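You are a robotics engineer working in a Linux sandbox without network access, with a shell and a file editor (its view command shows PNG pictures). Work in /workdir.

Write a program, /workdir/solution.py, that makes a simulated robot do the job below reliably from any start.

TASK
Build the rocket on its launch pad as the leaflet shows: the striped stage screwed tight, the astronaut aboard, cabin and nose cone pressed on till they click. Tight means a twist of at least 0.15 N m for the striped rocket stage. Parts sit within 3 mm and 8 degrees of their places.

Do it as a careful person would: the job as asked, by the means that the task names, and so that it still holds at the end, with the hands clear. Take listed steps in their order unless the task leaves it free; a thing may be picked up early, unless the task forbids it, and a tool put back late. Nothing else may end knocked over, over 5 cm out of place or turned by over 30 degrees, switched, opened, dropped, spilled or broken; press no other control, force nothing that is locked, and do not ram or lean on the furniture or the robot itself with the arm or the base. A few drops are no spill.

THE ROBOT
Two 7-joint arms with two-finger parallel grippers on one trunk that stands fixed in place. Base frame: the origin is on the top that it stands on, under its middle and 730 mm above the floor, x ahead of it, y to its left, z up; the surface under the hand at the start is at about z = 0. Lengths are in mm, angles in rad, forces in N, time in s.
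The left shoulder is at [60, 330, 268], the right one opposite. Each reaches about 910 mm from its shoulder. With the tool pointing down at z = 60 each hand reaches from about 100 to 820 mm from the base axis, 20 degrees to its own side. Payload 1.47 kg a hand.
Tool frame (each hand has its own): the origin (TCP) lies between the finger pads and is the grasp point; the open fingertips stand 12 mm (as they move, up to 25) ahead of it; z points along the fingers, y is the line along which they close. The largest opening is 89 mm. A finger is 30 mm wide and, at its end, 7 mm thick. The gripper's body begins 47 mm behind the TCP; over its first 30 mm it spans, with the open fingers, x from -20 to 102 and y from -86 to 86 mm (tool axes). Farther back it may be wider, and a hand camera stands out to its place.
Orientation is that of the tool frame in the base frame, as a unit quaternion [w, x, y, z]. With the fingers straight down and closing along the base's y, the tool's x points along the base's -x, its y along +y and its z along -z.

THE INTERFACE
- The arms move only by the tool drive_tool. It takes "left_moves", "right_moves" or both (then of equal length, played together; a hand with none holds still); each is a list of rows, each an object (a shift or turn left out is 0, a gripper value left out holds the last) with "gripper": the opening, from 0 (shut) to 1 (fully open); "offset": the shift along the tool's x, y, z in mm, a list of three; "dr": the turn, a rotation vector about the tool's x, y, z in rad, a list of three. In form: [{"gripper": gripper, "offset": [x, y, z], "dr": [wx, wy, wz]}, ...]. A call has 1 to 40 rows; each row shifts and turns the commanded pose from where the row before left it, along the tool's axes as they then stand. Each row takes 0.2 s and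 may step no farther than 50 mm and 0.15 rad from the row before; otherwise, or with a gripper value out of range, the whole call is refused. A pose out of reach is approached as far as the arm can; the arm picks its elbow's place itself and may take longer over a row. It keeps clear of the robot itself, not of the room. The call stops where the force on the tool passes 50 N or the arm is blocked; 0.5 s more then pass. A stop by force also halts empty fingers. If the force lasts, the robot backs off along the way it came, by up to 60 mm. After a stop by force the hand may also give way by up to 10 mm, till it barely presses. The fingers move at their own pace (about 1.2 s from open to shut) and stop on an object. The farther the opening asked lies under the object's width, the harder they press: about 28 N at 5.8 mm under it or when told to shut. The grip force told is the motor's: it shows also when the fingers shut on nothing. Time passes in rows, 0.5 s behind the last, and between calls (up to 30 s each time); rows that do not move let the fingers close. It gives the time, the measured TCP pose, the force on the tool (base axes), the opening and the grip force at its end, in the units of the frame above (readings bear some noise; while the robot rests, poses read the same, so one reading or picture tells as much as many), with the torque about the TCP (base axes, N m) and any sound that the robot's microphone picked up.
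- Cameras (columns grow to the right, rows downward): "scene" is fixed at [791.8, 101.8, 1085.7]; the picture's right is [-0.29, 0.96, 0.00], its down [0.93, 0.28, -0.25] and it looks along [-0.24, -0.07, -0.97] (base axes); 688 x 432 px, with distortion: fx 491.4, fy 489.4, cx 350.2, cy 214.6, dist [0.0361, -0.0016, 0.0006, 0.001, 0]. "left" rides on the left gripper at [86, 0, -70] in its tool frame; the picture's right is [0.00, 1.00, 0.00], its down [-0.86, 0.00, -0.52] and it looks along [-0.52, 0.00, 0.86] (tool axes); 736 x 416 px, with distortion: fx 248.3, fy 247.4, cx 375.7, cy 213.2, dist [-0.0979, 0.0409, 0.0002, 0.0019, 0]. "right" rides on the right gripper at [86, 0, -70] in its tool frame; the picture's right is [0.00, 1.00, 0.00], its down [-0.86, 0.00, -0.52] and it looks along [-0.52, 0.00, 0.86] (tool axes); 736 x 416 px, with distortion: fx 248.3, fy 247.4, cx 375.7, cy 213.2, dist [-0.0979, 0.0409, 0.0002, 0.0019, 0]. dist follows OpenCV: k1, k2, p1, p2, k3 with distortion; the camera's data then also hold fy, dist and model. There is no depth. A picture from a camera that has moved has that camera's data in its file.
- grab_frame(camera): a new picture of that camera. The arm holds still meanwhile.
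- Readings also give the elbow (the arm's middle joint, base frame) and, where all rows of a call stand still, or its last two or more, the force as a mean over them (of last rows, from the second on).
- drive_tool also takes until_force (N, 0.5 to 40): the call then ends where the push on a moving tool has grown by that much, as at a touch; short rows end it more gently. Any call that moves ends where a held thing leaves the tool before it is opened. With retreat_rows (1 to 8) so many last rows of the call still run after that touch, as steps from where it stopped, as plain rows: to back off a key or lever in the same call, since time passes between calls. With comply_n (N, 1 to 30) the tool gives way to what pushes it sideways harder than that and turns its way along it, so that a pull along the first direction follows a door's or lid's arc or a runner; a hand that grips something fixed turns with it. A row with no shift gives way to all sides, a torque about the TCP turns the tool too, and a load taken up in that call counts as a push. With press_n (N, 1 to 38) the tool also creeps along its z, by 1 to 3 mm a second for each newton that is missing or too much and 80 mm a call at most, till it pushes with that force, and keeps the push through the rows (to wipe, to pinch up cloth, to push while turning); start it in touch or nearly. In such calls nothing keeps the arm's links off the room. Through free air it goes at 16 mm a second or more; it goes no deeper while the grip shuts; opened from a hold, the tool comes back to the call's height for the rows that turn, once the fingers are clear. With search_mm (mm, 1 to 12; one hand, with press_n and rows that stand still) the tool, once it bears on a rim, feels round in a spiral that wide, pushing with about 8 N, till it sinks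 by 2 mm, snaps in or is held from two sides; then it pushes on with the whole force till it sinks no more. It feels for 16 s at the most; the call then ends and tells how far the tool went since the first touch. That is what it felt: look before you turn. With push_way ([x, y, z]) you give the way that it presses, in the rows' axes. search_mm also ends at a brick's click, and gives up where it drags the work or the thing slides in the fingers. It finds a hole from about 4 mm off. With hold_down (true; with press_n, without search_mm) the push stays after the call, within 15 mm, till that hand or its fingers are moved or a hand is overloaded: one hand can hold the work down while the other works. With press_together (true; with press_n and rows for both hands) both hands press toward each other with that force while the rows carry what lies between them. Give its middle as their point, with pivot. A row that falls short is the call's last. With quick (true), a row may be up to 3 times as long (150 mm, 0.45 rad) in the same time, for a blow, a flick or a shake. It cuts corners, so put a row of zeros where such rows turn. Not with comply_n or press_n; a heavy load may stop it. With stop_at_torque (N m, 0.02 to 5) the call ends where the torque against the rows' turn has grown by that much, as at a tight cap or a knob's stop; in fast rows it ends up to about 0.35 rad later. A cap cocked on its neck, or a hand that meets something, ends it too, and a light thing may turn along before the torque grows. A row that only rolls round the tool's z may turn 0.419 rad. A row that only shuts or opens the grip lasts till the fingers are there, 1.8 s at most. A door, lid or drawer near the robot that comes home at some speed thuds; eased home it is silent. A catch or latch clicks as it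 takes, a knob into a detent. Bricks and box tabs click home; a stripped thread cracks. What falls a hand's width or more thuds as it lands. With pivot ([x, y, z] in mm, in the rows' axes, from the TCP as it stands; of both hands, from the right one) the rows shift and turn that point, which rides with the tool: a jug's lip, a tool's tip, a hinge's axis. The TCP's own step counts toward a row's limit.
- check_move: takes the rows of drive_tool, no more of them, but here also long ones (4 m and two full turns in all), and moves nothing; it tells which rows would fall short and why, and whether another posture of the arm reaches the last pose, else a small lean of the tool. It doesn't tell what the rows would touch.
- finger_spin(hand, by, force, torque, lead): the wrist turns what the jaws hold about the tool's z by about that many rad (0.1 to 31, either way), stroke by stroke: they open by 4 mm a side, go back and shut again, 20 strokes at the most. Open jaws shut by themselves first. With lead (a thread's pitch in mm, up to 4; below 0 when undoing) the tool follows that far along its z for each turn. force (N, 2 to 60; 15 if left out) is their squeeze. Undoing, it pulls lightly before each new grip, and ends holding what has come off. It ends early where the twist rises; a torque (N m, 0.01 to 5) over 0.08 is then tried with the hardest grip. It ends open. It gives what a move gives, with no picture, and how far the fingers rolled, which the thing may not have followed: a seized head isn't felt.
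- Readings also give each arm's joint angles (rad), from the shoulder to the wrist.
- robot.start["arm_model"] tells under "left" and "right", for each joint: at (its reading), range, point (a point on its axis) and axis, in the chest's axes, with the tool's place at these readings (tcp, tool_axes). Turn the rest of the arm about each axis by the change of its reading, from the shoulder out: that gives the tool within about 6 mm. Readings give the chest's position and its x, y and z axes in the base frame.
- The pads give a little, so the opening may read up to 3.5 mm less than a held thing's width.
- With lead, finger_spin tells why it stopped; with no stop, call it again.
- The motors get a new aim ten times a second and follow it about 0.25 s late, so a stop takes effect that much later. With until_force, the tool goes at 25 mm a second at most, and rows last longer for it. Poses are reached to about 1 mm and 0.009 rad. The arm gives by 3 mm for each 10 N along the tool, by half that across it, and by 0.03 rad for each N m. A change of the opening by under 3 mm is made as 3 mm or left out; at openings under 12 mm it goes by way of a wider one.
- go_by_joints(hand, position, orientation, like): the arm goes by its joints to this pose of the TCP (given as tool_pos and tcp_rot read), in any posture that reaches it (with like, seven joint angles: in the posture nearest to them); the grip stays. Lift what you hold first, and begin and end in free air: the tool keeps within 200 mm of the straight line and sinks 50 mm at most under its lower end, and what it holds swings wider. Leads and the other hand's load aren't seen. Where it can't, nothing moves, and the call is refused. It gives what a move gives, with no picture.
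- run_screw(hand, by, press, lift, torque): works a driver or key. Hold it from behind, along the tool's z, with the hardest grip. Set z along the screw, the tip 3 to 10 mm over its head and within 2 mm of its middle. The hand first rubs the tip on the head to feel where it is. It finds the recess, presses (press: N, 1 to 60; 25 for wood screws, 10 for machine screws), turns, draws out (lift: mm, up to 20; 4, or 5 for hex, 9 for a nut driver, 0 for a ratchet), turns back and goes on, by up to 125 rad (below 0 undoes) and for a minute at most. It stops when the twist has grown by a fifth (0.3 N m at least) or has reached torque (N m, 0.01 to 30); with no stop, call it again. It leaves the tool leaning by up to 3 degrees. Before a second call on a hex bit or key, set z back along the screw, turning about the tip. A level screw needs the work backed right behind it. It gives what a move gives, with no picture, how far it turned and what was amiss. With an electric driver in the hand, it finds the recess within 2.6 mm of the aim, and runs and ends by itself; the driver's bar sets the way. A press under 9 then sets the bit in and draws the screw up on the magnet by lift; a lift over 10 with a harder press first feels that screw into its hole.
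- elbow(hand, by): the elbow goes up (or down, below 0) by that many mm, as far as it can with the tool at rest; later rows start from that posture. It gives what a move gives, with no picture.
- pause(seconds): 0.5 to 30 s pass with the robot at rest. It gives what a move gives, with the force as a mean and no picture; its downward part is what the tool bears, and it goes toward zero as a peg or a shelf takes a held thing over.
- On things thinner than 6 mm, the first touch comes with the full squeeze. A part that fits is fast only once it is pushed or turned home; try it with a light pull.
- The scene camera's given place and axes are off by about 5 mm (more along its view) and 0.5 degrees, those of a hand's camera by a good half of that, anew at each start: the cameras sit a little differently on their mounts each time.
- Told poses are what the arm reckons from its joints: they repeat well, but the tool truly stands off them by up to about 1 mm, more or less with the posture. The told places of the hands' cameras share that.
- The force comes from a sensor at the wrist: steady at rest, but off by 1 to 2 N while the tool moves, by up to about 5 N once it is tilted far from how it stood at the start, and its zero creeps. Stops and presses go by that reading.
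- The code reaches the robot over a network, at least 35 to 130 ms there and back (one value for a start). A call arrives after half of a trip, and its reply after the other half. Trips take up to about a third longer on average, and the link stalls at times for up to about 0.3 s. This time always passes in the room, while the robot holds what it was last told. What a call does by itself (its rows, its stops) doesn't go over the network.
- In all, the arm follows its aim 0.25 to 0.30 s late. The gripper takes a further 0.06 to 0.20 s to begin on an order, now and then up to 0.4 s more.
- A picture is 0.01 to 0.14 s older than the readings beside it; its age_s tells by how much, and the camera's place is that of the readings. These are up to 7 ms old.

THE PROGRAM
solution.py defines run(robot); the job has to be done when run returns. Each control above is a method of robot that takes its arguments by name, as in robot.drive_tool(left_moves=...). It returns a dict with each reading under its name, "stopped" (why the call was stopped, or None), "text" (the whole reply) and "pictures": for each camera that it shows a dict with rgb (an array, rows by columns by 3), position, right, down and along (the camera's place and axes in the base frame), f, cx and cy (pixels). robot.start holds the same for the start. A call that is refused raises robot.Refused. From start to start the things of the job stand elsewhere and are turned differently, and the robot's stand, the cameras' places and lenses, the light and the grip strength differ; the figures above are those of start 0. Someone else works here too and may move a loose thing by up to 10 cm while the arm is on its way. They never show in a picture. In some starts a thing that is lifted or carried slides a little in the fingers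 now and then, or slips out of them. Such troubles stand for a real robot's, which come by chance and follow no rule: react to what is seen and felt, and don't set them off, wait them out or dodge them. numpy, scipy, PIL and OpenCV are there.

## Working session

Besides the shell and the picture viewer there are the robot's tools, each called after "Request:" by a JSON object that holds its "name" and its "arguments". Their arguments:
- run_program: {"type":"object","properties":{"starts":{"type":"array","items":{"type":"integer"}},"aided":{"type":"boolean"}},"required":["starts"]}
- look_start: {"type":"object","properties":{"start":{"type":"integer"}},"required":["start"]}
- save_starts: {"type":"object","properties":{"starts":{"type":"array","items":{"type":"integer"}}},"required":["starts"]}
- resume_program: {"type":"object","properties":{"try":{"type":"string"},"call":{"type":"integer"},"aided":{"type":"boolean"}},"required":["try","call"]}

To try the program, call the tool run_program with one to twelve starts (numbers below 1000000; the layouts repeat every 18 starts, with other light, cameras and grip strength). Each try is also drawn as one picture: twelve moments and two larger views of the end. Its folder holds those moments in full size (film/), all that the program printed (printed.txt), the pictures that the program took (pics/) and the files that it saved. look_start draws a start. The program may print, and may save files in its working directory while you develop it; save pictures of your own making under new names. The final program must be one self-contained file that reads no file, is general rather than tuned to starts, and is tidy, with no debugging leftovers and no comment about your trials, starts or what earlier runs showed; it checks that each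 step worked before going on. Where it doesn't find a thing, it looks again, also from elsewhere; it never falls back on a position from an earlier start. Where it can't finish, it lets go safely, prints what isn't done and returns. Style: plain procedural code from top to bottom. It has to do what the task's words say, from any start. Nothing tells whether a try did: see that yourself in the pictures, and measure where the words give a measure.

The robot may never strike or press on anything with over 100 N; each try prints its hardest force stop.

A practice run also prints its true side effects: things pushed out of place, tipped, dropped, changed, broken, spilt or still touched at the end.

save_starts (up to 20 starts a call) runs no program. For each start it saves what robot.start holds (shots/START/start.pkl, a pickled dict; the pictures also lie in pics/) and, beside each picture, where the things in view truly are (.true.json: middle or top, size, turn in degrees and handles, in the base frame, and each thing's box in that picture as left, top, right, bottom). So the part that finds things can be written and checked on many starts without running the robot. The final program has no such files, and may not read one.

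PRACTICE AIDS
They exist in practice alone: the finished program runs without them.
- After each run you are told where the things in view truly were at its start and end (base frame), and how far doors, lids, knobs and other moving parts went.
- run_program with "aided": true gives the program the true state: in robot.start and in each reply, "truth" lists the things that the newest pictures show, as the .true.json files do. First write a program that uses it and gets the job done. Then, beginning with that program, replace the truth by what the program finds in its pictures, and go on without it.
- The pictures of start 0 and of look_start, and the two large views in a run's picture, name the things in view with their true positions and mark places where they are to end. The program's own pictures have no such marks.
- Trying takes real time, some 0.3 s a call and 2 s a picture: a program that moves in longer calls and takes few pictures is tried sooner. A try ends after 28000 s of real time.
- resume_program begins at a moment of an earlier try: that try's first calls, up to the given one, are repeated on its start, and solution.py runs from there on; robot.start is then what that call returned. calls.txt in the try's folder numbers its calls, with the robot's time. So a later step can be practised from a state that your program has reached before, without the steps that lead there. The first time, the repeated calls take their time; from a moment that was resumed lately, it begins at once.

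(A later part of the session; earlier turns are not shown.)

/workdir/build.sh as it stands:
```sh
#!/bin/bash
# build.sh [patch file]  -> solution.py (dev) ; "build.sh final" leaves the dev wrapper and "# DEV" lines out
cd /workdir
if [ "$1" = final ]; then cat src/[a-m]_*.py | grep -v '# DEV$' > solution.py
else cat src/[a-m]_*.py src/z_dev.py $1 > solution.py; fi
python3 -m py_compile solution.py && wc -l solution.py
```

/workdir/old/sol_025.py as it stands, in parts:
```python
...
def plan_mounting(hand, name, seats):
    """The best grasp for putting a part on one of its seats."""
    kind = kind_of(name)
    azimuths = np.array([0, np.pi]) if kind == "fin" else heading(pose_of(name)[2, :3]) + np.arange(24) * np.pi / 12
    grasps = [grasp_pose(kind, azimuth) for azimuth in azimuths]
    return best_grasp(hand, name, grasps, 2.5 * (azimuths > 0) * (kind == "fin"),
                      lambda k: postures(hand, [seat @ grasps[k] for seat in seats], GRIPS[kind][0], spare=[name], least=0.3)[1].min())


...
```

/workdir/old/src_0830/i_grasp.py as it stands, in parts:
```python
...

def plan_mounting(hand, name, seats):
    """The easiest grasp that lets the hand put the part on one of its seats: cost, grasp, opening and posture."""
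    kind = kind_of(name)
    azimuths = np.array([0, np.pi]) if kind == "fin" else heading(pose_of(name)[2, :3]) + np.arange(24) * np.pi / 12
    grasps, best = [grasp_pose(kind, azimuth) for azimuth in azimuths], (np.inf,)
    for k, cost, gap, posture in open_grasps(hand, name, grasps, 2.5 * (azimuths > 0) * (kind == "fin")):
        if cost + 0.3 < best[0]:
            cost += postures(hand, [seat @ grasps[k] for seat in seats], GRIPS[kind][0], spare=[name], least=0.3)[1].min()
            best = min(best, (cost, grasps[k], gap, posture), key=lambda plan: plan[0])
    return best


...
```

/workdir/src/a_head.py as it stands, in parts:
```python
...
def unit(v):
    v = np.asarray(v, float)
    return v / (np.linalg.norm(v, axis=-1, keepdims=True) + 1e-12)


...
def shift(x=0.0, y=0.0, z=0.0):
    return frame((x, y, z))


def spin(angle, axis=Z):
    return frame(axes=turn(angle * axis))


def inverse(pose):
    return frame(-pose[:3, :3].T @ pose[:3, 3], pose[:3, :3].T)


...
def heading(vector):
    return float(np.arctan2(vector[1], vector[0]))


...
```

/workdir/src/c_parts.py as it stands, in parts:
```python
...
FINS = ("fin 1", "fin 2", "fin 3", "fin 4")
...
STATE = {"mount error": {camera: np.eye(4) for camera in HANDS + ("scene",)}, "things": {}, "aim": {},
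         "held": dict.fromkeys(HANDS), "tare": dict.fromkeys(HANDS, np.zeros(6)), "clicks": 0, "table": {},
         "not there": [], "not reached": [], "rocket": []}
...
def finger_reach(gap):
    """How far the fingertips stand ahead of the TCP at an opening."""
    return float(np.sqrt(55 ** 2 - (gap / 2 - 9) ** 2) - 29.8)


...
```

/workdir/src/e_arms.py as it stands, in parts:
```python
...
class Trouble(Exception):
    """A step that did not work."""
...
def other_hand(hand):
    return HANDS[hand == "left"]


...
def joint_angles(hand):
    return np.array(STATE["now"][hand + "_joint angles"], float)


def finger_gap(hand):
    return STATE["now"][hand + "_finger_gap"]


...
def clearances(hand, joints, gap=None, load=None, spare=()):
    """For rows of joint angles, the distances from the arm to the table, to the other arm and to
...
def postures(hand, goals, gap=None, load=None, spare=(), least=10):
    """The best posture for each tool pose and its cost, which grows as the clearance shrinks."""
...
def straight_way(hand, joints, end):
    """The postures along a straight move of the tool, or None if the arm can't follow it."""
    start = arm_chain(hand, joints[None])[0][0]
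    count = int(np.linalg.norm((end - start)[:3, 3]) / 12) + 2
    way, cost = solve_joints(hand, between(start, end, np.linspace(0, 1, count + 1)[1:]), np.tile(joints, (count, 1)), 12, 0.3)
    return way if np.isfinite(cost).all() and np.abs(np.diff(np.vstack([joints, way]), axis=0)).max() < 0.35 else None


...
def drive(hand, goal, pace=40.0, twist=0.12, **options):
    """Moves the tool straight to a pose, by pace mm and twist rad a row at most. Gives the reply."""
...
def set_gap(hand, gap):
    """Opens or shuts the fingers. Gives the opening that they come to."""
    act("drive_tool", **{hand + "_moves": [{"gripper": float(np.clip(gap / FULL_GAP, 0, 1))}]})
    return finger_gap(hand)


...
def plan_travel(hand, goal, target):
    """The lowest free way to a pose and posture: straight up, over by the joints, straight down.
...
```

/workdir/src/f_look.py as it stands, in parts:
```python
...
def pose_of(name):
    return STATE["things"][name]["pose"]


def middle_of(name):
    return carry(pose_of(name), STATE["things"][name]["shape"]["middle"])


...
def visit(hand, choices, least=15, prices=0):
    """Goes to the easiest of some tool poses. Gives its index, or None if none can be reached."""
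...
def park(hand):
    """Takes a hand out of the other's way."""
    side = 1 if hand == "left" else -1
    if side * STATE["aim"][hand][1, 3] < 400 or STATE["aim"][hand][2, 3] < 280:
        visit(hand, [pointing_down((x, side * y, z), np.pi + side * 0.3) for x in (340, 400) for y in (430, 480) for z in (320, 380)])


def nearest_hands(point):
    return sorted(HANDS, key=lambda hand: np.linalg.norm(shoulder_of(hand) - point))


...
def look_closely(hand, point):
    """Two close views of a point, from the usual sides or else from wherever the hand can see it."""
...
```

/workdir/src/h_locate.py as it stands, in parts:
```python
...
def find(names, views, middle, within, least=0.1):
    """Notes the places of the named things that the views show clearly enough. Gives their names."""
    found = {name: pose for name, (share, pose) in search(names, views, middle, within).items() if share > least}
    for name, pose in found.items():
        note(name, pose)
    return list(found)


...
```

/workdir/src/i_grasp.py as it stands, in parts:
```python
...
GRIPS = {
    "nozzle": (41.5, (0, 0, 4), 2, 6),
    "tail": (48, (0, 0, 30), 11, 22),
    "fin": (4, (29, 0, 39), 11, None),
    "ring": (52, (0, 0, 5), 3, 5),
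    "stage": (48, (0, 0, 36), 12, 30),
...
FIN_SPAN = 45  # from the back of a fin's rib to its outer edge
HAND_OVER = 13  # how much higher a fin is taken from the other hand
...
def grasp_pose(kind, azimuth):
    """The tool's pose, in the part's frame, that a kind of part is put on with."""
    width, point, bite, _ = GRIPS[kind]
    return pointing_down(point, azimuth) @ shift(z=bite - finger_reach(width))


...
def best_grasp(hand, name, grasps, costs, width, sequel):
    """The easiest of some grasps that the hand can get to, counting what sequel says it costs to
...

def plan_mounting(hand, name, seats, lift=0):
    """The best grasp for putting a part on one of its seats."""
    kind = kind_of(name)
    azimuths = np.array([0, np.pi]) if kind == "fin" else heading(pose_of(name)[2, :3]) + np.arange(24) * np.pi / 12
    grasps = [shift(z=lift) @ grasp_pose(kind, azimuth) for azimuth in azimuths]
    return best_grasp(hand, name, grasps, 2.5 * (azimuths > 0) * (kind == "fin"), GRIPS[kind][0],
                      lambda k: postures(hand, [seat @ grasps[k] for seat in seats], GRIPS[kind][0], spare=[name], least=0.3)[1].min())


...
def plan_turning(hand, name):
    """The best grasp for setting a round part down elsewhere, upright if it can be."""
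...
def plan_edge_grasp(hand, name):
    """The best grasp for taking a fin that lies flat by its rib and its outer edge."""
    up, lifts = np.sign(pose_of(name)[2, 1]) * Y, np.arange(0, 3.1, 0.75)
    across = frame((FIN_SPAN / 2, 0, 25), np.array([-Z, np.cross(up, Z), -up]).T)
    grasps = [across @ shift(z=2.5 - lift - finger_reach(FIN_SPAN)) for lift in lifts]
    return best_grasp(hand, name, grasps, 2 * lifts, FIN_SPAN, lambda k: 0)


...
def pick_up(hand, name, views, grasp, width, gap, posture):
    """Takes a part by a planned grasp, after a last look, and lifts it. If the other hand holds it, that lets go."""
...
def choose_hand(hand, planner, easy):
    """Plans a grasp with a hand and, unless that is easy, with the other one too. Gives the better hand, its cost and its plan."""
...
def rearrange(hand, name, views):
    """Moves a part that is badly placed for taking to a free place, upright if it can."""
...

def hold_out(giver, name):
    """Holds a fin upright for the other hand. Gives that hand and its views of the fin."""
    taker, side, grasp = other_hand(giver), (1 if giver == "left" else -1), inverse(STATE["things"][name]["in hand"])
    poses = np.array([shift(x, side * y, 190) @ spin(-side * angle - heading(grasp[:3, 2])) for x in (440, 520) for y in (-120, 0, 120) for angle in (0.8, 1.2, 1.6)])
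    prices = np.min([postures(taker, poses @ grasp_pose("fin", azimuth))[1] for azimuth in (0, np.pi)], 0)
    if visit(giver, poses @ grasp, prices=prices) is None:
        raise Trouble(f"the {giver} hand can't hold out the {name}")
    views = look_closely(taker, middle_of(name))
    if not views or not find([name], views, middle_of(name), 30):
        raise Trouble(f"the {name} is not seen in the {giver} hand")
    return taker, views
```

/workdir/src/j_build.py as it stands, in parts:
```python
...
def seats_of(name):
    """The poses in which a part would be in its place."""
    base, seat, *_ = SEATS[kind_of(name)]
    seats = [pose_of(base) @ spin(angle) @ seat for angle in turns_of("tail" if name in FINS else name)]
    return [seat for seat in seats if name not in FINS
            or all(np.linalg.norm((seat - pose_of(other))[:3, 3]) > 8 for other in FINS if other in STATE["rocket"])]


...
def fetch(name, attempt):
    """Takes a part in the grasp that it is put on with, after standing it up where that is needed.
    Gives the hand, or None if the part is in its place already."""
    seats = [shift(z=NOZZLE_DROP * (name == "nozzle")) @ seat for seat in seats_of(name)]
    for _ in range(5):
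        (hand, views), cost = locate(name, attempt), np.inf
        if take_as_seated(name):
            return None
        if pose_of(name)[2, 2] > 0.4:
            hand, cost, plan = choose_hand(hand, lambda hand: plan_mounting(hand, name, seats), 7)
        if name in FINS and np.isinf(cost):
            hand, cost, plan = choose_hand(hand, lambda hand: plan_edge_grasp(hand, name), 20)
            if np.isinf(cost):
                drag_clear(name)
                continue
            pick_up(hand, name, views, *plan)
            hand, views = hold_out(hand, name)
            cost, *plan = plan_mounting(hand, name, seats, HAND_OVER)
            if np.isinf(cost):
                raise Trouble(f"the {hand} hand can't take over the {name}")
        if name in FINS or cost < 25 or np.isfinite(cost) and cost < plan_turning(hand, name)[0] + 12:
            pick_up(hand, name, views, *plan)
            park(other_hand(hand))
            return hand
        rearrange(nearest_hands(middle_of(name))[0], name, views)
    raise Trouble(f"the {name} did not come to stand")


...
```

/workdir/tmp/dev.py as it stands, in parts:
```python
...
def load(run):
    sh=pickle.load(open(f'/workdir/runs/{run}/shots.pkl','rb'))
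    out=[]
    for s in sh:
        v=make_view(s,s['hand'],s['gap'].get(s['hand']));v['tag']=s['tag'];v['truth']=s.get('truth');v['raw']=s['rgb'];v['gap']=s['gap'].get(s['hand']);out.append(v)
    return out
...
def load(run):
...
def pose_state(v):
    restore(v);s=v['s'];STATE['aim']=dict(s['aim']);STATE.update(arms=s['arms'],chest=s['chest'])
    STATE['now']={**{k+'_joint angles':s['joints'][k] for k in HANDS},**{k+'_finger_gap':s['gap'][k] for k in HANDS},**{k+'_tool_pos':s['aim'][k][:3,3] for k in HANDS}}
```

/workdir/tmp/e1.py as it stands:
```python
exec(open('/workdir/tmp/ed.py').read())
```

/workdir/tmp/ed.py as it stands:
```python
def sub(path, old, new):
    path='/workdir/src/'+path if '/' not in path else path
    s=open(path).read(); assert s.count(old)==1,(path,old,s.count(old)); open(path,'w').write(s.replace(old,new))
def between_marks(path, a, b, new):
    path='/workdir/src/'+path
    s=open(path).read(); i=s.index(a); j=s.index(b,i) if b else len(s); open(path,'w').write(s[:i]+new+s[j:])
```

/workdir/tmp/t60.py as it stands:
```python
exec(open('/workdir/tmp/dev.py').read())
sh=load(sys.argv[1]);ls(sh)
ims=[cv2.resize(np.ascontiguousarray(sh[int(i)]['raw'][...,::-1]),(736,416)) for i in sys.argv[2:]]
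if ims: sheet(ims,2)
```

```bash
cd /workdir && cat runs/027_start30/log.txt | cut -c1-220
```

```text
resumed /workdir/ckpt/234.8_400_392.pkl 0.8000000000000114
   search fin 1 2 130 0.47 at [586.5 252.1  44.2] tilt 2 | truth off [0.5 0.1 1.2] tilt 2 dyaw 0.0
   seat check [325.7  131.3   -3.69] deg [-1.15  1.49 64.26]
   planned left 2.693329794763378
   last look, share 0.47 [ 0.25  0.25 -0.42] deg [-0.06 -0.31 -0.2 ]
   gripped fin 1 3.9 25.1
   truth in hand fin 1 [-0.3  0.   1. ] dtilt 0.6
   in hand evidence [39. 51. 29. 37. 39. 38. 33. 35. 30. 31. 23. 21. 22. 51. 28. 39.]
   pixels 3.0225471912739295
   in hand [-0.   -0.07 -0.01] deg [-0.03 -0.   -0.02]
DROP fin 1 carry [489.51  84.48 118.92]
put_on fin 1: the fin 1 slipped out of the left hand
TRUTH moved nose cone [485. 108.  20.] [492. 139.  19.] at 268.4 step fin 1
   search fin 1 3 260 0.54 at [561.7  68.7   3.1] tilt 88 | truth off [-0.3 -0.3  0.1] tilt 90 dyaw 0.3
   search fin 1 2 130 0.62 at [561.7  69.4   4.6] tilt 90 | truth off [-0.3  0.4  1.6] tilt 90 dyaw 0.2
   seat check [182.22  -7.73 -12.95] deg [-89.79   8.82  -4.76]
   planned left 2.6339066879002475
   last look, share 0.60 [-0.    0.16  0.14] deg [ 0.09  0.03 -0.31]
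   gripped fin 1 45.3 27.0
   truth in hand fin 1 [ 0.4 -0.2  0.6] dtilt 0.2
   in hand evidence [ 42.  44.  27.  33.  17.  10.  33.   6.   5.  13. -26. -18.  -0.  44.  30.  -5.]
   pixels 0.0
   in hand [-0.09 -0.01 -0.15] deg [-0.   -0.03 -0.  ]
   search fin 1 2 30 0.50 at [ 497.2 -120.5  220.2] tilt 0 | truth off [-0.8  0.5  0.2] tilt 0 dyaw 1.3
put_on fin 1: the right hand can't take over the fin 1
   . 309.0 go_by_joints left  [580.1, 369.9, 160.6] F [-0.3, 0.3, 0.7] gap 8.1 stopped (left hand): the held thing left the tool; the commanded pose is now the measured one
the fin 1 slipped out of the left hand
   search fin 1 3 260 0.33 at [453.  393.   15.7] tilt 92 | truth off [-4.   2.   0.7] tilt 90 dyaw 179.8
   search fin 1 2 130 0.55 at [456.4 391.2  16.5] tilt 89 | truth off [-0.6  0.2  1.5] tilt 90 dyaw 0.4
   seat check [300.84 305.22  -1.65] deg [44.97 94.71 94.12]
   planned left 2.666919317107949
   last look, share 0.51 [0.09 0.46 0.22] deg [ 0.51 -0.11 -0.05]
   gripped fin 1 45.3 27.3
   truth in hand fin 1 [-0.1 -0.1  1.1] dtilt 0.3
   in hand evidence [ 52.  55.  31.  49.  26.  16.  48.  16.   9.  22.  -5. -16.  22.  55.  40.  -6.]
   pixels 0.0
   in hand [-0.13  0.11 -0.14] deg [-0.05  0.05  0.06]
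   search fin 1 2 30 0.62 at [462.4  -1.  221.5] tilt 1 | truth off [0.4 1.  1.5] tilt 0 dyaw 0.1
   last look, share 0.61 [-0.32 -0.47 -0.02] deg [-0.32  0.33  0.19]
   gripped fin 1 3.9 26.1
   truth in hand fin 1 [-1.2 -0.5  0. ] dtilt -0.5
   in hand evidence [54. 62. 44. 40. 62. 43. 39. 45. 32. 39. 33. 25. 38. 62. 39. 45.]
   pixels 0.0
   in hand [-0.03  0.01 -0.02] deg [ 0.02  0.01 -0.01]
   truth in hand fin 1 [0.5 0.9 0.8] dtilt 0.0
   in hand evidence [55. 62. 48. 41. 52. 46. 45. 52. 47. 38. 42. 48. 32. 62. 44. 46.]
   pixels 0.0
   in hand [-0.03 -0.02 -0.03] deg [-0.01  0.01 -0.01]
   track [0.65 0.65 0.64] [-0.06 -0.04  0.05] yaw -0.1
   pad moved [-0.08  0.    0.05] deg [ 0.01 -0.02 -0.09]
   guide tail [-0.04  0.02 -0.  ] deg [-0.01  0.01 -0.03]
   left 0.1 [0.4  0.66] [ 0.   -0.1   0.7   0.01 -0.02 -0.01]
   track [0.66 0.65 0.64] [0.05 0.3  0.07] yaw 0.2
   over seat [0.57 0.58] [0.69 0.94]
   seat check [ 0.   -0.    0.69] deg [ 0. -0.  0.]
== 4 put_on fin 2 time 402.8 call 104 real 194 shots 27
   search fin 2 2 130 0.51 at [536.6 243.9  44. ] tilt 2 | truth off [-0.4 -0.1  1. ] tilt 2 dyaw -0.3
   seat check [280.25 153.51  -4.56] deg [-0.64  1.62 63.83]
   planned left 2.743466689745293
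   last look, share 0.51 [-0.12 -0.3   0.35] deg [0.   0.14 0.2 ]
   gripped fin 2 3.9 25.3
   truth in hand fin 2 [ 0.1 -0.5  2.9] dtilt 0.3
   in hand evidence [39. 50. 28. 36. 50. 34. 35. 36. 37. 30. 24. 26. 20. 34. 28. 40.]
   pixels 0.0
   in hand [ 0.01 -0.06  0.01] deg [-0.03 -0.01 -0.04]
DROP fin 2 lift [536.51 243.13  78.92]
put_on fin 2: the fin 2 slipped out of the left hand
   search fin 2 3 260 0.51 at [577.2 128.9   3.2] tilt 85 | truth off [ 0.2 -0.1  0.2] tilt 90 dyaw -0.0
   search fin 2 2 130 0.59 at [576.9 129.1   4.5] tilt 89 | truth off [-0.1  0.1  1.5] tilt 90 dyaw -0.0
   seat check [290.27  41.96 -13.7 ] deg [  30.98 -111.21 -113.44]
   planned left 3.802705221801519
   last look, share 0.55 [-0.16  0.01  0.16] deg [0.13 0.1  0.37]
   gripped fin 2 45.3 26.7
   truth in hand fin 2 [ 0.3 -0.2  1.2] dtilt 0.4
   in hand evidence [ 44.  49.  18.  41.  18.   7.   8.   3.  -1.  12. -29. -17.   0.  49.  35.  -9.]
   pixels 0.0
   in hand [-0.18  0.09 -0.27] deg [-0.    0.01  0.11]
   search fin 2 2 30 0.58 at [ 542.8 -121.9  220.5] tilt 0 | truth off [-0.2  0.1  0.5] tilt 1 dyaw 0.0
   last look, share 0.59 [-0.21 -0.15  0.29] deg [-0.28  0.34  0.13]
   gripped fin 2 3.9 26.0
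   truth in hand fin 2 [-0.3 -0.6  0.4] dtilt 0.5
   in hand evidence [51. 59. 45. 42. 46. 43. 40. 46. 33. 39. 34. 33. 28. 60. 37. 42.]
   pixels 0.0
   in hand [-0.01  0.03 -0.01] deg [0.01 0.01 0.  ]
   truth in hand fin 2 [-0.8  0.5  0.4] dtilt 0.0
   in hand evidence [52. 63. 43. 43. 52. 48. 47. 51. 44. 41. 40. 44. 32. 64. 41. 45.]
   pixels 0.0
   in hand [-0.02 -0.02 -0.02] deg [-0.    0.01 -0.01]
   track [0.65 0.64 0.63] [ 0.45 -0.34  0.21] yaw -0.1
   pad moved [ 0.17 -0.54  0.21] deg [ 0.06  0.04 -0.14]
   guide tail [-0.12 -0.06 -0.01] deg [ 0.01 -0.    0.16]
   left -0.5 [0.23 0.37] [-0.7  -0.4   3.1   0.03  0.08  0.01]
   track [0.65 0.64 0.63] [ 0.07 -0.12 -0.1 ] yaw 0.4
   over seat [0.59 0.59] [0.79 0.79]
   seat check [-0.   -0.    0.79] deg [ 0. -0.  0.]
== 5 put_on fin 3 time 506.8 call 171 real 317 shots 44
dev stop
Not done: put_on fin 3, put_on fin 4, put_on ring, put_on stage, screw_tight stage, put_on cabin, press_home cabin, put_on astronaut, put_on nose, press_home nose
real 317 cpu 33 pictures 44 sim 506.8
```

```bash
cd /workdir && python3 tmp/t60.py 027_start30 10 11 12 13 && cat > tmp/t61.py <<'E'
exec(open('/workdir/tmp/dev.py').read())
sh=load('027_start30')
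v=sh[12];pose_state(v)
name='fin 1';hand='right'
print(STATE['held'],told_pose if 0 else STATE['aim']['left'].round(2),joint_angles('left'),joint_angles('right'))
STATE['things'][name]['width']=45
seats=seats_of(name)
for az in (0,np.pi):
    g=shift(z=13)@grasp_pose('fin',az)
    for gap in (20,12):
        j,c=postures(hand,[pose_of(name)@g],gap,spare=[name],least=-100)
        print(az,gap,c,j,clearances(hand,j,gap,spare=[name]).round(0))
        way=straight_way(hand,j[0],pose_of(name)@g@shift(z=-45))
        print('  way',None if way is None else clearances(hand,way,gap,spare=[name]).min(0).round(0))
        if way is not None: print('  travel',plan_travel(hand,pose_of(name)@g@shift(z=-45),way[-1]) is not None)
    print(postures(hand,[s@g for s in seats],4,spare=[name],least=.3)[1])
E
python3 tmp/t61.py
```

```text
0:l:locate:fin 1@242 1:l:locate:fin 1@244 2:l:pick_up:fin 1@250 3:l:look_in_hand:fin 1@256 4:l:locate:fin 1@268 5:l:locate:fin 1@271 6:s:locate:fin 1@271 7:l:locate:fin 1@276 8:l:locate:fin 1@279 9:l:pick_up:fin 1@284 10:l:look_in_hand:fin 1@290 11:r:hold_out:fin 1@298 12:r:hold_out:fin 1@302 13:l:locate:fin 1@317 14:l:locate:fin 1@320 15:s:locate:fin 1@320 16:r:locate:fin 1@331 17:l:locate:fin 1@338 18:l:locate:fin 1@340 19:l:pick_up:fin 1@346 20:l:look_in_hand:fin 1@352 21:r:hold_out:fin 1@363 22:r:hold_out:fin 1@366 23:r:pick_up:fin 1@373 24:r:look_in_hand:fin 1@382 25:r:look_in_hand:fin 1@390 26:r:put_on:fin 1@401 27:l:locate:fin 2@410 28:l:locate:fin 2@413 29:l:pick_up:fin 2@420 30:l:look_in_hand:fin 2@426 31:l:locate:fin 2@438 32:l:locate:fin 2@441 33:s:locate:fin 2@441 34:l:locate:fin 2@445 35:l:locate:fin 2@448 36:l:pick_up:fin 2@453 37:l:look_in_hand:fin 2@460 38:r:hold_out:fin 2@468 39:r:hold_out:fin 2@471 40:r:pick_up:fin 2@479 41:r:look_in_hand:fin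 2@487 42:r:look_in_hand:fin 2@494 43:r:put_on:fin 2@505
{'left': 'fin 1', 'right': None} [[  0.     1.    -0.03 498.4 ]
 [  0.    -0.03  -1.   -98.9 ]
 [ -1.     0.     0.   214.8 ]
 [  0.     0.     0.     1.  ]] [0.38 0.46 0.05 2.05 1.88 1.32 0.59] [ 0.48  0.14 -0.1   1.56  0.04  1.48  0.75]
0 20 [0.02] [[ 0.45  0.02  0.    1.94 -0.    1.18  0.48]] [[231.   8. 114. 120. 120. 120. 120. 120. 120. 120. 120. 120. 120. 120. 120. 120. 120.]]
  way [240.  13. 114. 120. 120. 120. 120. 120. 120. 120. 120. 120. 120. 120. 120. 120. 120.]
  travel True
0 12 [0.02] [[ 0.45  0.02  0.    1.94 -0.    1.18  0.48]] [[231.  11. 114. 120. 120. 120. 120. 120. 120. 120. 120. 120. 120. 120. 120. 120. 120.]]
  way [240.  16. 114. 120. 120. 120. 120. 120. 120. 120. 120. 120. 120. 120. 120. 120. 120.]
  travel True
[inf inf inf inf]
3.141592653589793 20 [1.53] [[ 0.45  0.02  0.    1.94 -0.    1.18 -2.66]] [[231.   8. 114. 120. 120. 120. 120. 120. 120. 120. 120. 120. 120. 120. 120. 120. 120.]]
  way [240.  13. 114. 120. 120. 120. 120. 120. 120. 120. 120. 120. 120. 120. 120. 120. 120.]
  travel True
3.141592653589793 12 [1.53] [[ 0.45  0.02  0.    1.94 -0.    1.18 -2.66]] [[231.  11. 114. 120. 120. 120. 120. 120. 120. 120. 120. 120. 120. 120. 120. 120. 120.]]
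  way [240.  16. 114. 120. 120. 120. 120. 120. 120. 120. 120. 120. 120. 120. 120. 120. 120.]
  travel True
[inf inf inf inf]
```

View /workdir/tmp/a.png

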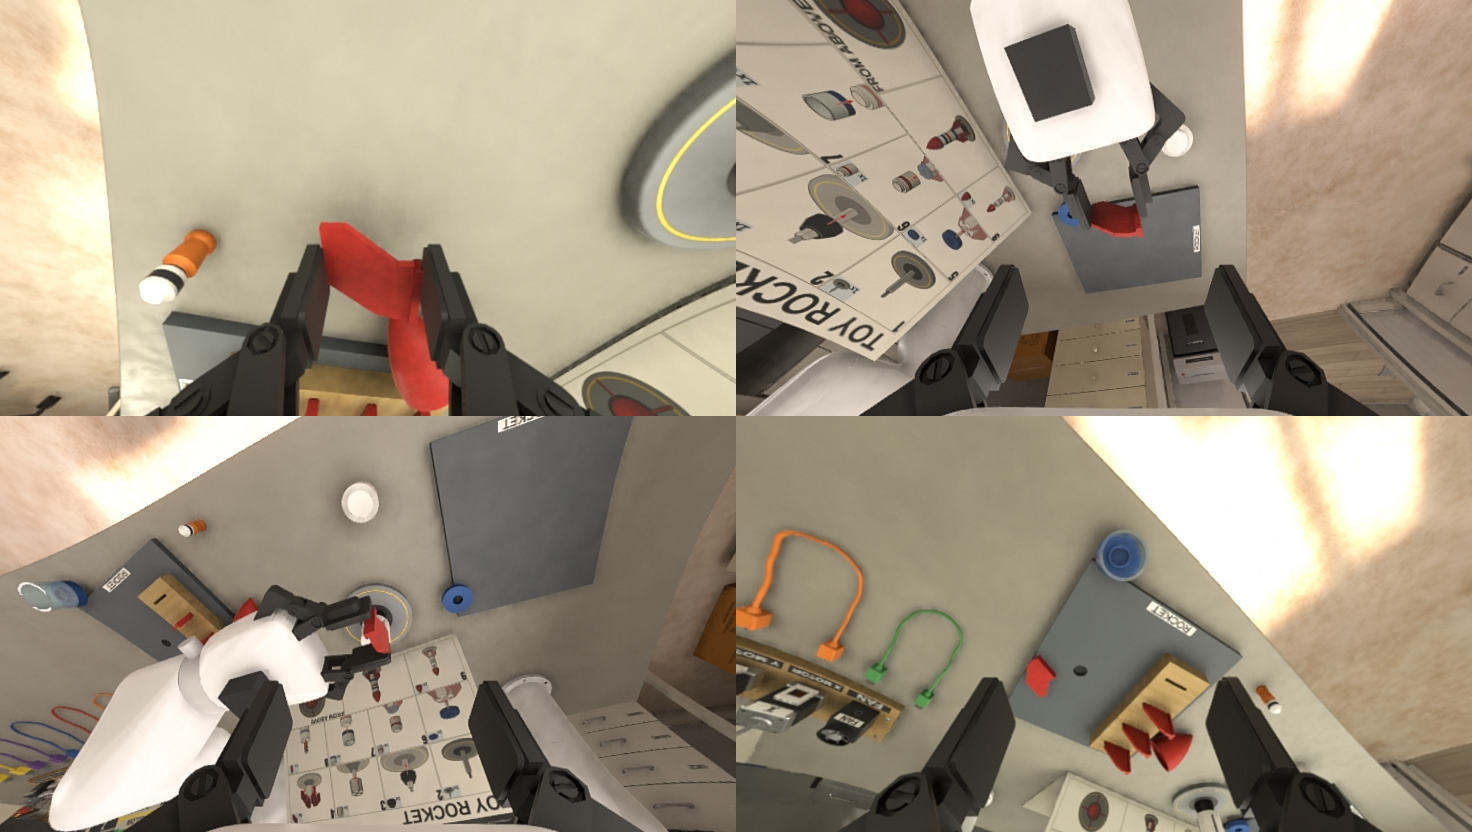

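```bash
cd /workdir && grep -n -B8 -A3 "left the tool" runs/023_start47/log.txt | cut -c1-250 | head -40; grep -h "TRUTH slid" runs/02[2-5]*/log.txt | head -30
python3 - <<'E'
exec(open('/workdir/tmp/ed.py').read())
sub('i_grasp.py','''def plan_mounting(hand, name, seats, lift=0):''','''def plan_mounting(hand, name, seats):''')
sub('i_grasp.py','''grasps = [shift(z=lift) @ grasp_pose(kind, azimuth) for azimuth in azimuths]''','''grasps = [grasp_pose(kind, azimuth) for azimuth in azimuths]''')
sub('i_grasp.py','''np.arange(0, 3.1, 0.75)''','''np.arange(0, 4.6, 0.5)''')
sub('i_grasp.py','''shift(z=2.5 - lift - finger_reach(FIN_SPAN))''','''shift(z=4.5 - lift - finger_reach(FIN_SPAN))''')
between_marks('i_grasp.py','def hold_out(',None,'''def hand_over(giver, name):
    """Holds a fin upright for the other hand, which takes it by its faces. Gives that hand."""
    taker, side, grasp = other_hand(giver), (1 if giver == "left" else -1), inverse(STATE["things"][name]["in hand"])
    grasps = [shift(z=HAND_OVER) @ grasp_pose("fin", azimuth) for azimuth in (0, np.pi)]
    poses = np.array([shift(x, side * y, 190) @ spin(-side * angle - heading(grasp[:3, 2])) for x in (440, 520) for y in (-120, 0, 120) for angle in (0.8, 1.2, 1.6)])
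    if visit(giver, poses @ grasp, prices=np.min([postures(taker, poses @ other)[1] for other in grasps], 0)) is None:
        raise Trouble(f"the {giver} hand can't hold out the {name}")
    views = look_closely(taker, middle_of(name))
    if not views or not find([name], views, middle_of(name), 30):
        raise Trouble(f"the {name} is not seen in the {giver} hand")
    cost, *plan = best_grasp(taker, name, grasps, (0, 2.5), GRIPS["fin"][0], lambda k: 0)
    if np.isinf(cost):
        raise Trouble(f"the {taker} hand can't take over the {name}")
    pick_up(taker, name, views, *plan)
    park(giver)
    return taker
''')
between_marks('j_build.py','        if name in FINS and np.isinf(cost):','    raise Trouble(f"the {name} did not come to stand")','''        if np.isfinite(cost) and (name in FINS or cost < 25 or cost < plan_turning(hand, name)[0] + 12):
            pick_up(hand, name, views, *plan)
            return hand
        if name not in FINS:
            rearrange(nearest_hands(middle_of(name))[0], name, views)
            continue
        hand, cost, plan = choose_hand(hand, lambda hand: plan_edge_grasp(hand, name), 20)
        if np.isfinite(cost):
            pick_up(hand, name, views, *plan)
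            return hand_over(hand, name)
        drag_clear(name)
''')
E
cat > tmp/drop.py <<'E'
# dev: lets parts slip on purpose
_START = int(os.getcwd().split('start')[-1])
DROPS = {30: {'fin 1': ['carry'], 'fin 2': ['over'], 'fin 3': ['pad']},
         36: {'nozzle': ['carry'], 'fin 2': ['lift'], 'cabin': ['carry']},
         38: {'tail': ['carry'], 'fin 1': ['over'], 'astronaut': ['lift']},
         39: {'nozzle': ['over'], 'ring': ['carry'], 'nose': ['carry']},
         40: {'tail': ['lift'], 'fin 4': ['carry'], 'stage': ['carry']},
         41: {'fin 3': ['lift'], 'ring': ['over'], 'astronaut': ['carry']}}.get(_START, {})
_bring = bring
def bring(hand, name):
    if DROPS.get(name):
        how = DROPS[name].pop(0); aim = STATE['aim'][hand]
        if how == 'carry':
            drive(hand, shift(z=60) @ aim); drive(hand, shift(*(0.5 * (middle_of('pad') - aim[:3, 3]) * [1, 1, 0] + 60 * Z)) @ aim)
        elif how == 'pad':
            drive(hand, shift(z=110) @ aim); drive(hand, shift(*(unit((middle_of('pad') - aim[:3, 3]) * [1, 1, 0]) * -45 + (middle_of('pad') - aim[:3, 3]) * [1, 1, 0] + 110 * Z)) @ aim)
        elif how == 'over':
            _bring(hand, name); drive(hand, shift(4, 4, 5) @ STATE['aim'][hand])
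        print('DROP', name, how, middle_of(name))
        STATE['robot'].drive_tool(**{hand + '_moves': [{'gripper': min(1, (finger_gap(hand) + 30) / 89)}]})
        set_gap(hand, 0)
    return _bring(hand, name)
_NOEDGE = [_START == 30]
_edge = plan_edge_grasp
def plan_edge_grasp(hand, name):
    return (np.inf,) if _NOEDGE[0] else _edge(hand, name)
_drag = drag_clear
def drag_clear(name):
    _NOEDGE[0] = False; print('DRAG', name, middle_of(name)); _drag(name); print('   dragged to', middle_of(name))
STOP_AT = 6 if _START == 30 else 99
E
bash build.sh tmp/drop.py
```

```text
16-   turning cost left 5.656252286608104
17-   last look, share 0.53 [ 0.13 -0.45  0.2 ] deg [-0.75 -0.26  3.29]
18-   gripped nose 55.0 27.2
19-   truth in hand nose [ 0.5 -0.3  1.2] dtilt 1.1
20-   in hand evidence [ 60.  77.  54.  34.  50.  -1.  29. -21.  -9.  15.  -3. -13.   4.  60.  43.   3.]
21-   pixels 1.4203335117201163
22-   in hand [-0.6  -0.09 -0.11] deg [-0.    0.93  0.01]
23->> plan lean 27.0 [-0.   -0.45  0.89] tool 43.0 [576.92 285.53  55.22]
24:   . 123.3 drive_tool left  [596.0, 90.4, 142.0] F [0.6, -0.8, 0.0] gap 44.1 stopped in row 2 (left hand): the held thing left the tool; the commanded pose is now the measured one
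25-stand nose: the nose slipped out of the left hand
26-   search nose 3 260 0.63 at [556.6  89.   19.5] tilt 114 | truth off [-0.4 -0.   0.5] tilt 115 dyaw -0.0
27-   search nose 2 130 0.67 at [557.1  88.9  20.3] tilt 114 | truth off [ 0.1 -0.1  1.3] tilt 115 dyaw 0.0
TRUTH slid ring [-0.5  0.   2.5] dtilt 1.0
TRUTH slid nose [0.9 0.9 2.4] dtilt 0.0
TRUTH slid tail [ 2.   0.7 -1.8] dtilt 0.0
TRUTH slid nose [0.1 0.4 3. ] dtilt 0.0
TRUTH slid fin 1 [0.7 0.8 5. ] dtilt 4.0
TRUTH slid tail [ 0.9 -0.5  7.8] dtilt 1.0
TRUTH slid tail [ 0.  -0.1  0.5] dtilt -179.6
TRUTH slid tail [-0.9 -0.8  0.2] dtilt 146.5
TRUTH slid cabin [-0.3 -2.7  3.2] dtilt -0.2
TRUTH slid stage [ 1.2 -0.4  6.5] dtilt 0.0
2094 solution.py
```

Request:
{"name": "resume_program", "arguments": {"try": "025_start30", "call": 137, "aided": true}}

```text
start 30: the program ran to its end; ended at 983 s after 449 calls; force stops 0; side effects: none; picture: runs/028_start30/film.png
truly, at the start (base frame, mm): launch pad middle [450.0, -32.0, 52.0], turned 125.0 degrees; rocket nozzle middle [512.0, -485.0, 20.0], turned 153.0 degrees; slotted tail section middle [639.0, -353.0, 27.0], turned 143.0 degrees; locking ring middle [384.0, -224.0, 17.0], turned 138.0 degrees; rocket fin middle [586.0, 252.0, 43.0], turned 100.0 degrees; rocket fin middle [537.0, 244.0, 43.0], turned 100.0 degrees; rocket fin middle [488.0, 236.0, 43.0], turned 100.0 degrees; rocket fin middle [438.0, 227.0, 43.0], turned 100.0 degrees; astronaut figure middle [655.0, 121.0, 23.0], turned -166.0 degrees; striped rocket stage middle [588.0, -131.0, 29.0], turned -175.0 degrees; rocket cabin middle [656.0, 425.0, 26.0], turned -60.0 degrees; nose cone middle [485.0, 108.0, 20.0], turned -35.0 degrees; fin board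 middle [512.0, 302.0, 17.0], turned 100.0 degrees; hull board middle [471.0, -350.0, 6.0], turned 85.0 degrees; toy rocket leaflet middle [198.0, -2.0, 133.0], turned 93.0 degrees; green lead plug middle [281.0, 502.0, 7.0], turned 90.0 degrees
truly, at the end (base frame, mm): launch pad middle [393.0, -76.0, 52.0], turned 126.0 degrees; rocket nozzle middle [393.0, -76.0, 24.0], turned -77.0 degrees; slotted tail section middle [393.0, -75.0, 58.0], turned -144.0 degrees; locking ring middle [384.0, -224.0, 17.0], turned 138.0 degrees; rocket fin middle [364.0, -96.0, 49.0], turned -144.0 degrees; rocket fin middle [372.0, -47.0, 49.0], turned 126.0 degrees; rocket fin middle [414.0, -104.0, 49.0], turned -54.0 degrees; rocket fin middle [438.0, 227.0, 43.0], turned 99.0 degrees; astronaut figure middle [655.0, 121.0, 23.0], turned -166.0 degrees; striped rocket stage middle [588.0, -131.0, 29.0], turned -175.0 degrees; rocket cabin middle [655.0, 425.0, 26.0], turned -59.0 degrees; nose cone middle [490.0, 139.0, 19.0], turned 55.0 degrees; toy rocket leaflet middle [198.0, -2.0, 133.0], turned 93.0 degrees; hull board middle [471.0, -350.0, 6.0], turned 85.0 degrees; green test lead middle [381.0, 540.0, 3.0]; green lead plug middle [281.0, 502.0, 7.0], turned 90.0 degrees
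resumed /workdir/ckpt/234.8_400_392.pkl 0.8000000000000114
DROP fin 1 carry [489.98  85.26 140.22]
put_on fin 1: the fin 1 slipped out of the left hand
TRUTH moved nose cone [485. 108.  20.] [492. 139.  19.] at 272.3 step fin 1
DRAG fin 1 [562.53 101.93   4.67]
DROP fin 2 over [375.33 -42.34 107.46]
put_on fin 2: the fin 2 slipped out of the left hand
DRAG fin 2 [320.64  10.34   4.51]
put_on fin 2: the fin 2 slipped out of the left hand
DRAG fin 2 [312.92  58.54   3.46]
DROP fin 3 pad [405.91 -39.57 188.03]
put_on fin 3: the fin 3 slipped out of the left hand
DRAG fin 3 [496.58 133.9   29.88]
DRAG fin 3 [505.04 143.14  35.17]
DRAG fin 3 [492.17 140.56  22.66]
DRAG fin 3 [491.4  138.78  26.94]
DRAG fin 3 [500.04 142.77  33.45]
put_on fin 3: the fin 3 did not come to stand
DRAG fin 3 [420.85 125.3    4.03]
put_on fin 3: the fingers missed the fin 3
put_on fin 3: the fingers missed the fin 3
dev stop
Not done: put_on fin 4, put_on ring, put_on stage, screw_tight stage, put_on cabin, press_home cabin, put_on astronaut, put_on nose, press_home nose
real 860 cpu 98 pictures 112 sim 982.7
```

```bash
cd /workdir && grep -v "in hand\|pixels\|seat check\|pad moved\|guide" runs/028_start30/log.txt | cut -c1-220
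```

```text
resumed /workdir/ckpt/234.8_400_392.pkl 0.8000000000000114
   search fin 1 2 130 0.47 at [586.2 252.1  43.8] tilt 2 | truth off [0.2 0.1 0.8] tilt 2 dyaw -0.2
   planned left 2.7818868493880475
   last look, share 0.50 [ 0.2  -0.13 -0.21] deg [-0.26 -0.23 -0.02]
   gripped fin 1 3.9 25.6
DROP fin 1 carry [489.98  85.26 140.22]
put_on fin 1: the fin 1 slipped out of the left hand
TRUTH moved nose cone [485. 108.  20.] [492. 139.  19.] at 272.3 step fin 1
   search fin 1 3 260 0.50 at [562.4 101.8   3.4] tilt 92 | truth off [-0.6 -0.2  0.4] tilt 90 dyaw 0.5
   search fin 1 2 130 0.63 at [562.5 101.9   4.7] tilt 90 | truth off [-0.5 -0.1  1.7] tilt 90 dyaw 0.1
   planned left inf
   planned right inf
DRAG fin 1 [562.53 101.93   4.67]
   dragged to [587.53  58.63   4.67]
   search fin 1 2 130 0.63 at [586.6  63.7   4.3] tilt 90 | truth off [-0.4 -0.3  1.3] tilt 90 dyaw 0.1
   planned left 7.7201730314381685
   last look, share 0.59 [-0.09 -0.46  0.26] deg [-0.49  0.13  0.73]
   gripped fin 1 45.3 27.5
   search fin 1 2 30 0.59 at [ 542.7 -121.2  220.1] tilt 0 | truth off [-0.3  0.8  0.1] tilt 0 dyaw 0.0
   last look, share 0.58 [-0.13 -0.47  0.09] deg [-0.39  0.18  0.38]
   gripped fin 1 3.9 25.5
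   track [0.65 0.64 0.63] [0.15 0.   0.14] yaw -0.2
   left -0.5 [ 0.12 -0.04] [-0.1  -0.2   1.9   0.02 -0.03  0.  ]
   track [0.67 0.66 0.65] [-0.01  0.14  0.04] yaw 0.1
   over seat [0.56 0.56] [0.43 0.43]
== 4 put_on fin 2 time 364.5 call 83 real 147 shots 19
   search fin 2 2 130 0.49 at [536.6 243.9  43.7] tilt 2 | truth off [-0.4 -0.1  0.7] tilt 2 dyaw 0.1
   planned left 2.7737443280436906
   last look, share 0.50 [ 0.17  0.01 -0.22] deg [-0.13 -0.14 -0.04]
   gripped fin 2 3.9 25.6
   track [0.6  0.6  0.59] [0.8  0.96 0.43] yaw -0.2
DROP fin 2 over [375.33 -42.34 107.46]
put_on fin 2: the fin 2 slipped out of the left hand
   search fin 2 3 260 0.55 at [320.   10.5   1.9] tilt 99 | truth off [-1.   0.5 -1.1] tilt 90 dyaw 0.4
   search fin 2 2 130 0.56 at [320.6  10.3   4.5] tilt 90 | truth off [-0.4  0.3  1.5] tilt 90 dyaw 0.5
   planned left inf
   planned right inf
DRAG fin 2 [320.64  10.34   4.51]
   dragged to [345.64  53.64   4.51]
   search fin 2 2 130 0.63 at [346.7  51.1   4.2] tilt 90 | truth off [-0.3  0.1  1.2] tilt 90 dyaw 0.9
   planned left 8.5832528542391
   last look, share 0.56 [0.01 0.07 0.23] deg [ 0.29  0.03 -0.39]
   gripped fin 2 45.3 26.8
   . 459.4 go_by_joints left  [346.3, 46.5, 135.9] F [-0.2, 0.2, 0.2] gap 14.0 stopped (left hand): the held thing left the tool; the commanded pose is now the measured one
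put_on fin 2: the fin 2 slipped out of the left hand
   search fin 2 3 260 0.55 at [313.3  58.6   4.1] tilt 76 | truth off [-0.7 -0.4  1.1] tilt 90 dyaw -0.3
   search fin 2 2 130 0.59 at [312.9  58.5   3.4] tilt 89 | truth off [-1.1 -0.5  0.4] tilt 90 dyaw 0.1
   planned right inf
   planned left inf
DRAG fin 2 [312.92  58.54   3.46]
   dragged to [356.22  83.54   3.46]
   search fin 2 2 130 0.26 at [320.4  69.8  11.8] tilt 82 | truth off [-1.6  7.8  8.8] tilt 90 dyaw -60.3
   search fin 2 2 130 0.61 at [320.6  61.2   3.1] tilt 89 | truth off [-1.4 -0.8  0.1] tilt 90 dyaw -0.4
   planned right 12.665529737123151
   last look, share 0.57 [-0.06  0.19  0.27] deg [ 0.02 -0.05  0.11]
   gripped fin 2 45.3 27.5
   search fin 2 2 30 0.49 at [ 497.9 -120.9  222. ] tilt 0 | truth off [-0.1  0.1  2. ] tilt 1 dyaw 0.2
   last look, share 0.53 [ 0.26  0.17 -0.21] deg [ 0.08 -0.29 -0.28]
   gripped fin 2 3.9 25.5
   track [0.6  0.59 0.58] [-0.09 -0.55  0.23] yaw -0.1
   left 0.2 [ 0.03 -0.51] [-0.3   0.2   0.7  -0.01 -0.02  0.  ]
   track [0.61 0.6  0.59] [ 0.15 -0.11  0.07] yaw 0.3
   over seat [0.52 0.51] [0.24 1.65]
== 5 put_on fin 3 time 573.5 call 212 real 385 shots 50
   search fin 3 2 130 0.50 at [486.9 235.7  43.5] tilt 2 | truth off [-0.1 -0.3  0.5] tilt 2 dyaw 0.8
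   planned left 3.107810886604169
   last look, share 0.53 [ 0.08 -0.04 -0.04] deg [-0.12 -0.04 -0.1 ]
   gripped fin 3 3.9 25.6
DROP fin 3 pad [405.91 -39.57 188.03]
put_on fin 3: the fin 3 slipped out of the left hand
   search fin 3 3 260 0.20 at [488.6 146.2  22.3] tilt 63 | truth off [43.6 20.2  4.3] tilt 135 dyaw -37.0
   search fin 3 2 130 0.22 at [496.6 133.8  29.8] tilt 135 | truth off [51.6  7.8 11.8] tilt 135 dyaw 175.4
   planned left inf
   planned right inf
DRAG fin 3 [496.58 133.9   29.88]
   dragged to [539.88 158.9   29.88]
   search fin 3 2 130 0.20 at [478.5 150.5  19.8] tilt 70 | truth off [56.5 25.5 16.8] tilt 90 dyaw 77.7
   search fin 3 3 260 0.24 at [496.  134.2  29.5] tilt 139 | truth off [74.   9.2 26.5] tilt 90 dyaw 128.9
   search fin 3 2 130 0.25 at [505.  143.   34.5] tilt 168 | truth off [83.  18.  31.5] tilt 90 dyaw 149.6
   planned left inf
   planned right inf
DRAG fin 3 [505.04 143.14  35.17]
   dragged to [555.04 143.14  35.17]
   search fin 3 2 130 0.19 at [482.1 146.6  19.8] tilt 63 | truth off [60.1 21.6 16.8] tilt 90 dyaw 75.0
   search fin 3 3 260 0.23 at [489.9 138.2  24.7] tilt 67 | truth off [67.9 13.2 21.7] tilt 90 dyaw 82.9
   search fin 3 2 130 0.25 at [492.2 140.6  22.7] tilt 112 | truth off [70.2 15.6 19.7] tilt 90 dyaw -100.4
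   planned left inf
   planned right inf
DRAG fin 3 [492.17 140.56  22.66]
   dragged to [542.17 140.56  22.66]
   search fin 3 2 130 0.13 at [465.1 154.9  25.1] tilt 87 | truth off [43.1 29.9 22.1] tilt 90 dyaw -7.0
   search fin 3 3 260 0.21 at [492.1 148.4  14. ] tilt 60 | truth off [70.1 23.4 11. ] tilt 90 dyaw 41.8
   search fin 3 2 130 0.23 at [491.  138.7  26.4] tilt 116 | truth off [69.  13.7 23.4] tilt 90 dyaw -97.7
   planned left inf
   planned right inf
DRAG fin 3 [491.4  138.78  26.94]
   dragged to [541.4  138.78  26.94]
   search fin 3 2 130 0.18 at [479.6 151.   19.5] tilt 72 | truth off [57.6 26.  16.5] tilt 90 dyaw 75.6
   search fin 3 3 260 0.29 at [490.6 141.3  18.6] tilt 117 | truth off [68.6 16.3 15.6] tilt 90 dyaw 124.5
   search fin 3 2 130 0.23 at [500.  142.8  33.5] tilt 152 | truth off [78.  17.8 30.5] tilt 90 dyaw 146.6
   planned left inf
   planned right inf
DRAG fin 3 [500.04 142.77  33.45]
   dragged to [550.04 142.77  33.45]
put_on fin 3: the fin 3 did not come to stand
   search fin 3 2 130 0.20 at [477.7 152.4  14.6] tilt 93 | truth off [55.7 27.4 11.6] tilt 90 dyaw 139.7
   search fin 3 2 130 0.55 at [421.1 125.4   4.2] tilt 90 | truth off [-0.9  0.4  1.2] tilt 90 dyaw 0.5
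   search fin 3 3 260 0.36 at [415.7 128.7  -2.4] tilt 91 | truth off [-6.3  3.7 -5.4] tilt 90 dyaw -0.1
   search fin 3 2 130 0.55 at [420.8 125.3   4. ] tilt 90 | truth off [-1.2  0.3  1. ] tilt 90 dyaw 0.6
   planned right inf
   planned left inf
DRAG fin 3 [420.85 125.3    4.03]
   dragged to [377.55 100.3    4.03]
   search fin 3 2 130 0.63 at [371.9  97.8   2.7] tilt 90 | truth off [-1.1 -0.2 -0.3] tilt 90 dyaw 0.2
   planned right 16.910695237337244
   last look, share 0.56 [-0.14 -0.27  0.5 ] deg [ 0.17 -0.1  -0.38]
   gripped fin 3 3.9 25.5
put_on fin 3: the fingers missed the fin 3
   search fin 3 2 130 0.60 at [392.1  81.8   4.7] tilt 91 | truth off [ 0.1 -0.2  1.7] tilt 90 dyaw 0.9
   planned left 10.067142002864422
   last look, share 0.54 [-0.1   0.76  0.18] deg [ 0.39  0.01 -1.55]
   gripped fin 3 3.9 25.8
put_on fin 3: the fingers missed the fin 3
   search fin 3 2 130 0.60 at [411.1  64.5   4.5] tilt 91 | truth off [0.1 0.5 1.5] tilt 90 dyaw 0.4
   planned left 11.07753491023626
   last look, share 0.53 [0.11 0.05 0.1 ] deg [-0.24 -0.15 -1.14]
   gripped fin 3 45.3 27.5
   search fin 3 2 30 0.53 at [ 496.5 -120.2  220. ] tilt 0 | truth off [-0.5 -0.2  1. ] tilt 1 dyaw 1.0
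   last look, share 0.56 [-0.04  0.12  0.53] deg [ 0.48  0.11 -0.46]
   gripped fin 3 3.9 25.4
   track [0.63 0.63 0.62] [-0.48 -0.78 -0.32] yaw 0.3
   left 0.5 [0.09 0.57] [ 0.2  -0.4   0.5   0.04  0.01  0.  ]
   track [0.65 0.64 0.63] [-0.1   0.37 -0.23] yaw 0.1
   over seat [0.54 0.54] [0.05 0.05]
== 6 put_on fin 4 time 982.7 call 449 real 860 shots 112
dev stop
Not done: put_on fin 4, put_on ring, put_on stage, screw_tight stage, put_on cabin, press_home cabin, put_on astronaut, put_on nose, press_home nose
real 860 cpu 98 pictures 112 sim 982.7
```

```bash
cd /workdir && python3 tmp/t60.py 028_start30
```

```text
0:l:locate:fin 1@242 1:l:locate:fin 1@245 2:l:pick_up:fin 1@250 3:l:look_in_hand:fin 1@256 4:l:locate:fin 1@272 5:l:locate:fin 1@275 6:s:locate:fin 1@275 7:l:locate:fin 1@279 8:l:locate:fin 1@282 9:l:locate:fin 1@304 10:l:locate:fin 1@307 11:l:pick_up:fin 1@313 12:l:look_in_hand:fin 1@319 13:r:hand_over:fin 1@325 14:r:hand_over:fin 1@327 15:r:pick_up:fin 1@334 16:r:look_in_hand:fin 1@343 17:r:look_in_hand:fin 1@351 18:r:put_on:fin 1@363 19:l:locate:fin 2@371 20:l:locate:fin 2@374 21:l:pick_up:fin 2@381 22:l:look_in_hand:fin 2@386 23:l:look_in_hand:fin 2@391 24:r:locate:fin 2@406 25:r:locate:fin 2@409 26:s:locate:fin 2@409 27:l:locate:fin 2@416 28:l:locate:fin 2@419 29:l:locate:fin 2@443 30:l:locate:fin 2@446 31:l:pick_up:fin 2@450 32:l:look_in_hand:fin 2@456 33:l:locate:fin 2@468 34:l:locate:fin 2@470 35:s:locate:fin 2@470 36:r:locate:fin 2@478 37:r:locate:fin 2@481 38:r:locate:fin 2@508 39:r:locate:fin 2@510 40:r:locate:fin 2@514 41:r:locate:fin 2@517 42:r:pick_up:fin 2@523 43:r:look_in_hand:fin 2@529 44:l:hand_over:fin 2@538 45:l:hand_over:fin 2@542 46:l:pick_up:fin 2@546 47:l:look_in_hand:fin 2@555 48:l:look_in_hand:fin 2@561 49:l:put_on:fin 2@572 50:l:locate:fin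 3@579 51:l:locate:fin 3@581 52:l:pick_up:fin 3@588 53:l:look_in_hand:fin 3@594 54:r:locate:fin 3@611 55:r:locate:fin 3@614 56:s:locate:fin 3@614 57:l:locate:fin 3@620 58:l:locate:fin 3@623 59:l:locate:fin 3@647 60:l:locate:fin 3@649 61:l:locate:fin 3@653 62:l:locate:fin 3@656 63:s:locate:fin 3@656 64:l:locate:fin 3@660 65:l:locate:fin 3@662 66:l:locate:fin 3@681 67:l:locate:fin 3@684 68:l:locate:fin 3@687 69:l:locate:fin 3@690 70:s:locate:fin 3@690 71:l:locate:fin 3@694 72:l:locate:fin 3@697 73:l:locate:fin 3@719 74:l:locate:fin 3@722 75:l:locate:fin 3@726 76:l:locate:fin 3@728 77:s:locate:fin 3@728 78:l:locate:fin 3@733 79:l:locate:fin 3@736 80:l:locate:fin 3@758 81:l:locate:fin 3@761 82:l:locate:fin 3@765 83:l:locate:fin 3@767 84:s:locate:fin 3@767 85:l:locate:fin 3@772 86:l:locate:fin 3@774 87:r:locate:fin 3@802 88:r:locate:fin 3@806 89:r:locate:fin 3@811 90:r:locate:fin 3@815 91:l:locate:fin 3@822 92:l:locate:fin 3@824 93:s:locate:fin 3@824 94:r:locate:fin 3@833 95:r:locate:fin 3@837 96:r:locate:fin 3@867 97:r:locate:fin 3@870 98:r:pick_up:fin 3@880 99:l:locate:fin 3@898 100:l:locate:fin 3@901 101:l:pick_up:fin 3@907 102:l:locate:fin 3@923 103:l:locate:fin 3@926 104:l:pick_up:fin 3@932 105:l:look_in_hand:fin 3@938 106:r:hand_over:fin 3@948 107:r:hand_over:fin 3@950 108:r:pick_up:fin 3@954 109:r:look_in_hand:fin 3@962 110:r:look_in_hand:fin 3@970 111:r:put_on:fin 3@981
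```

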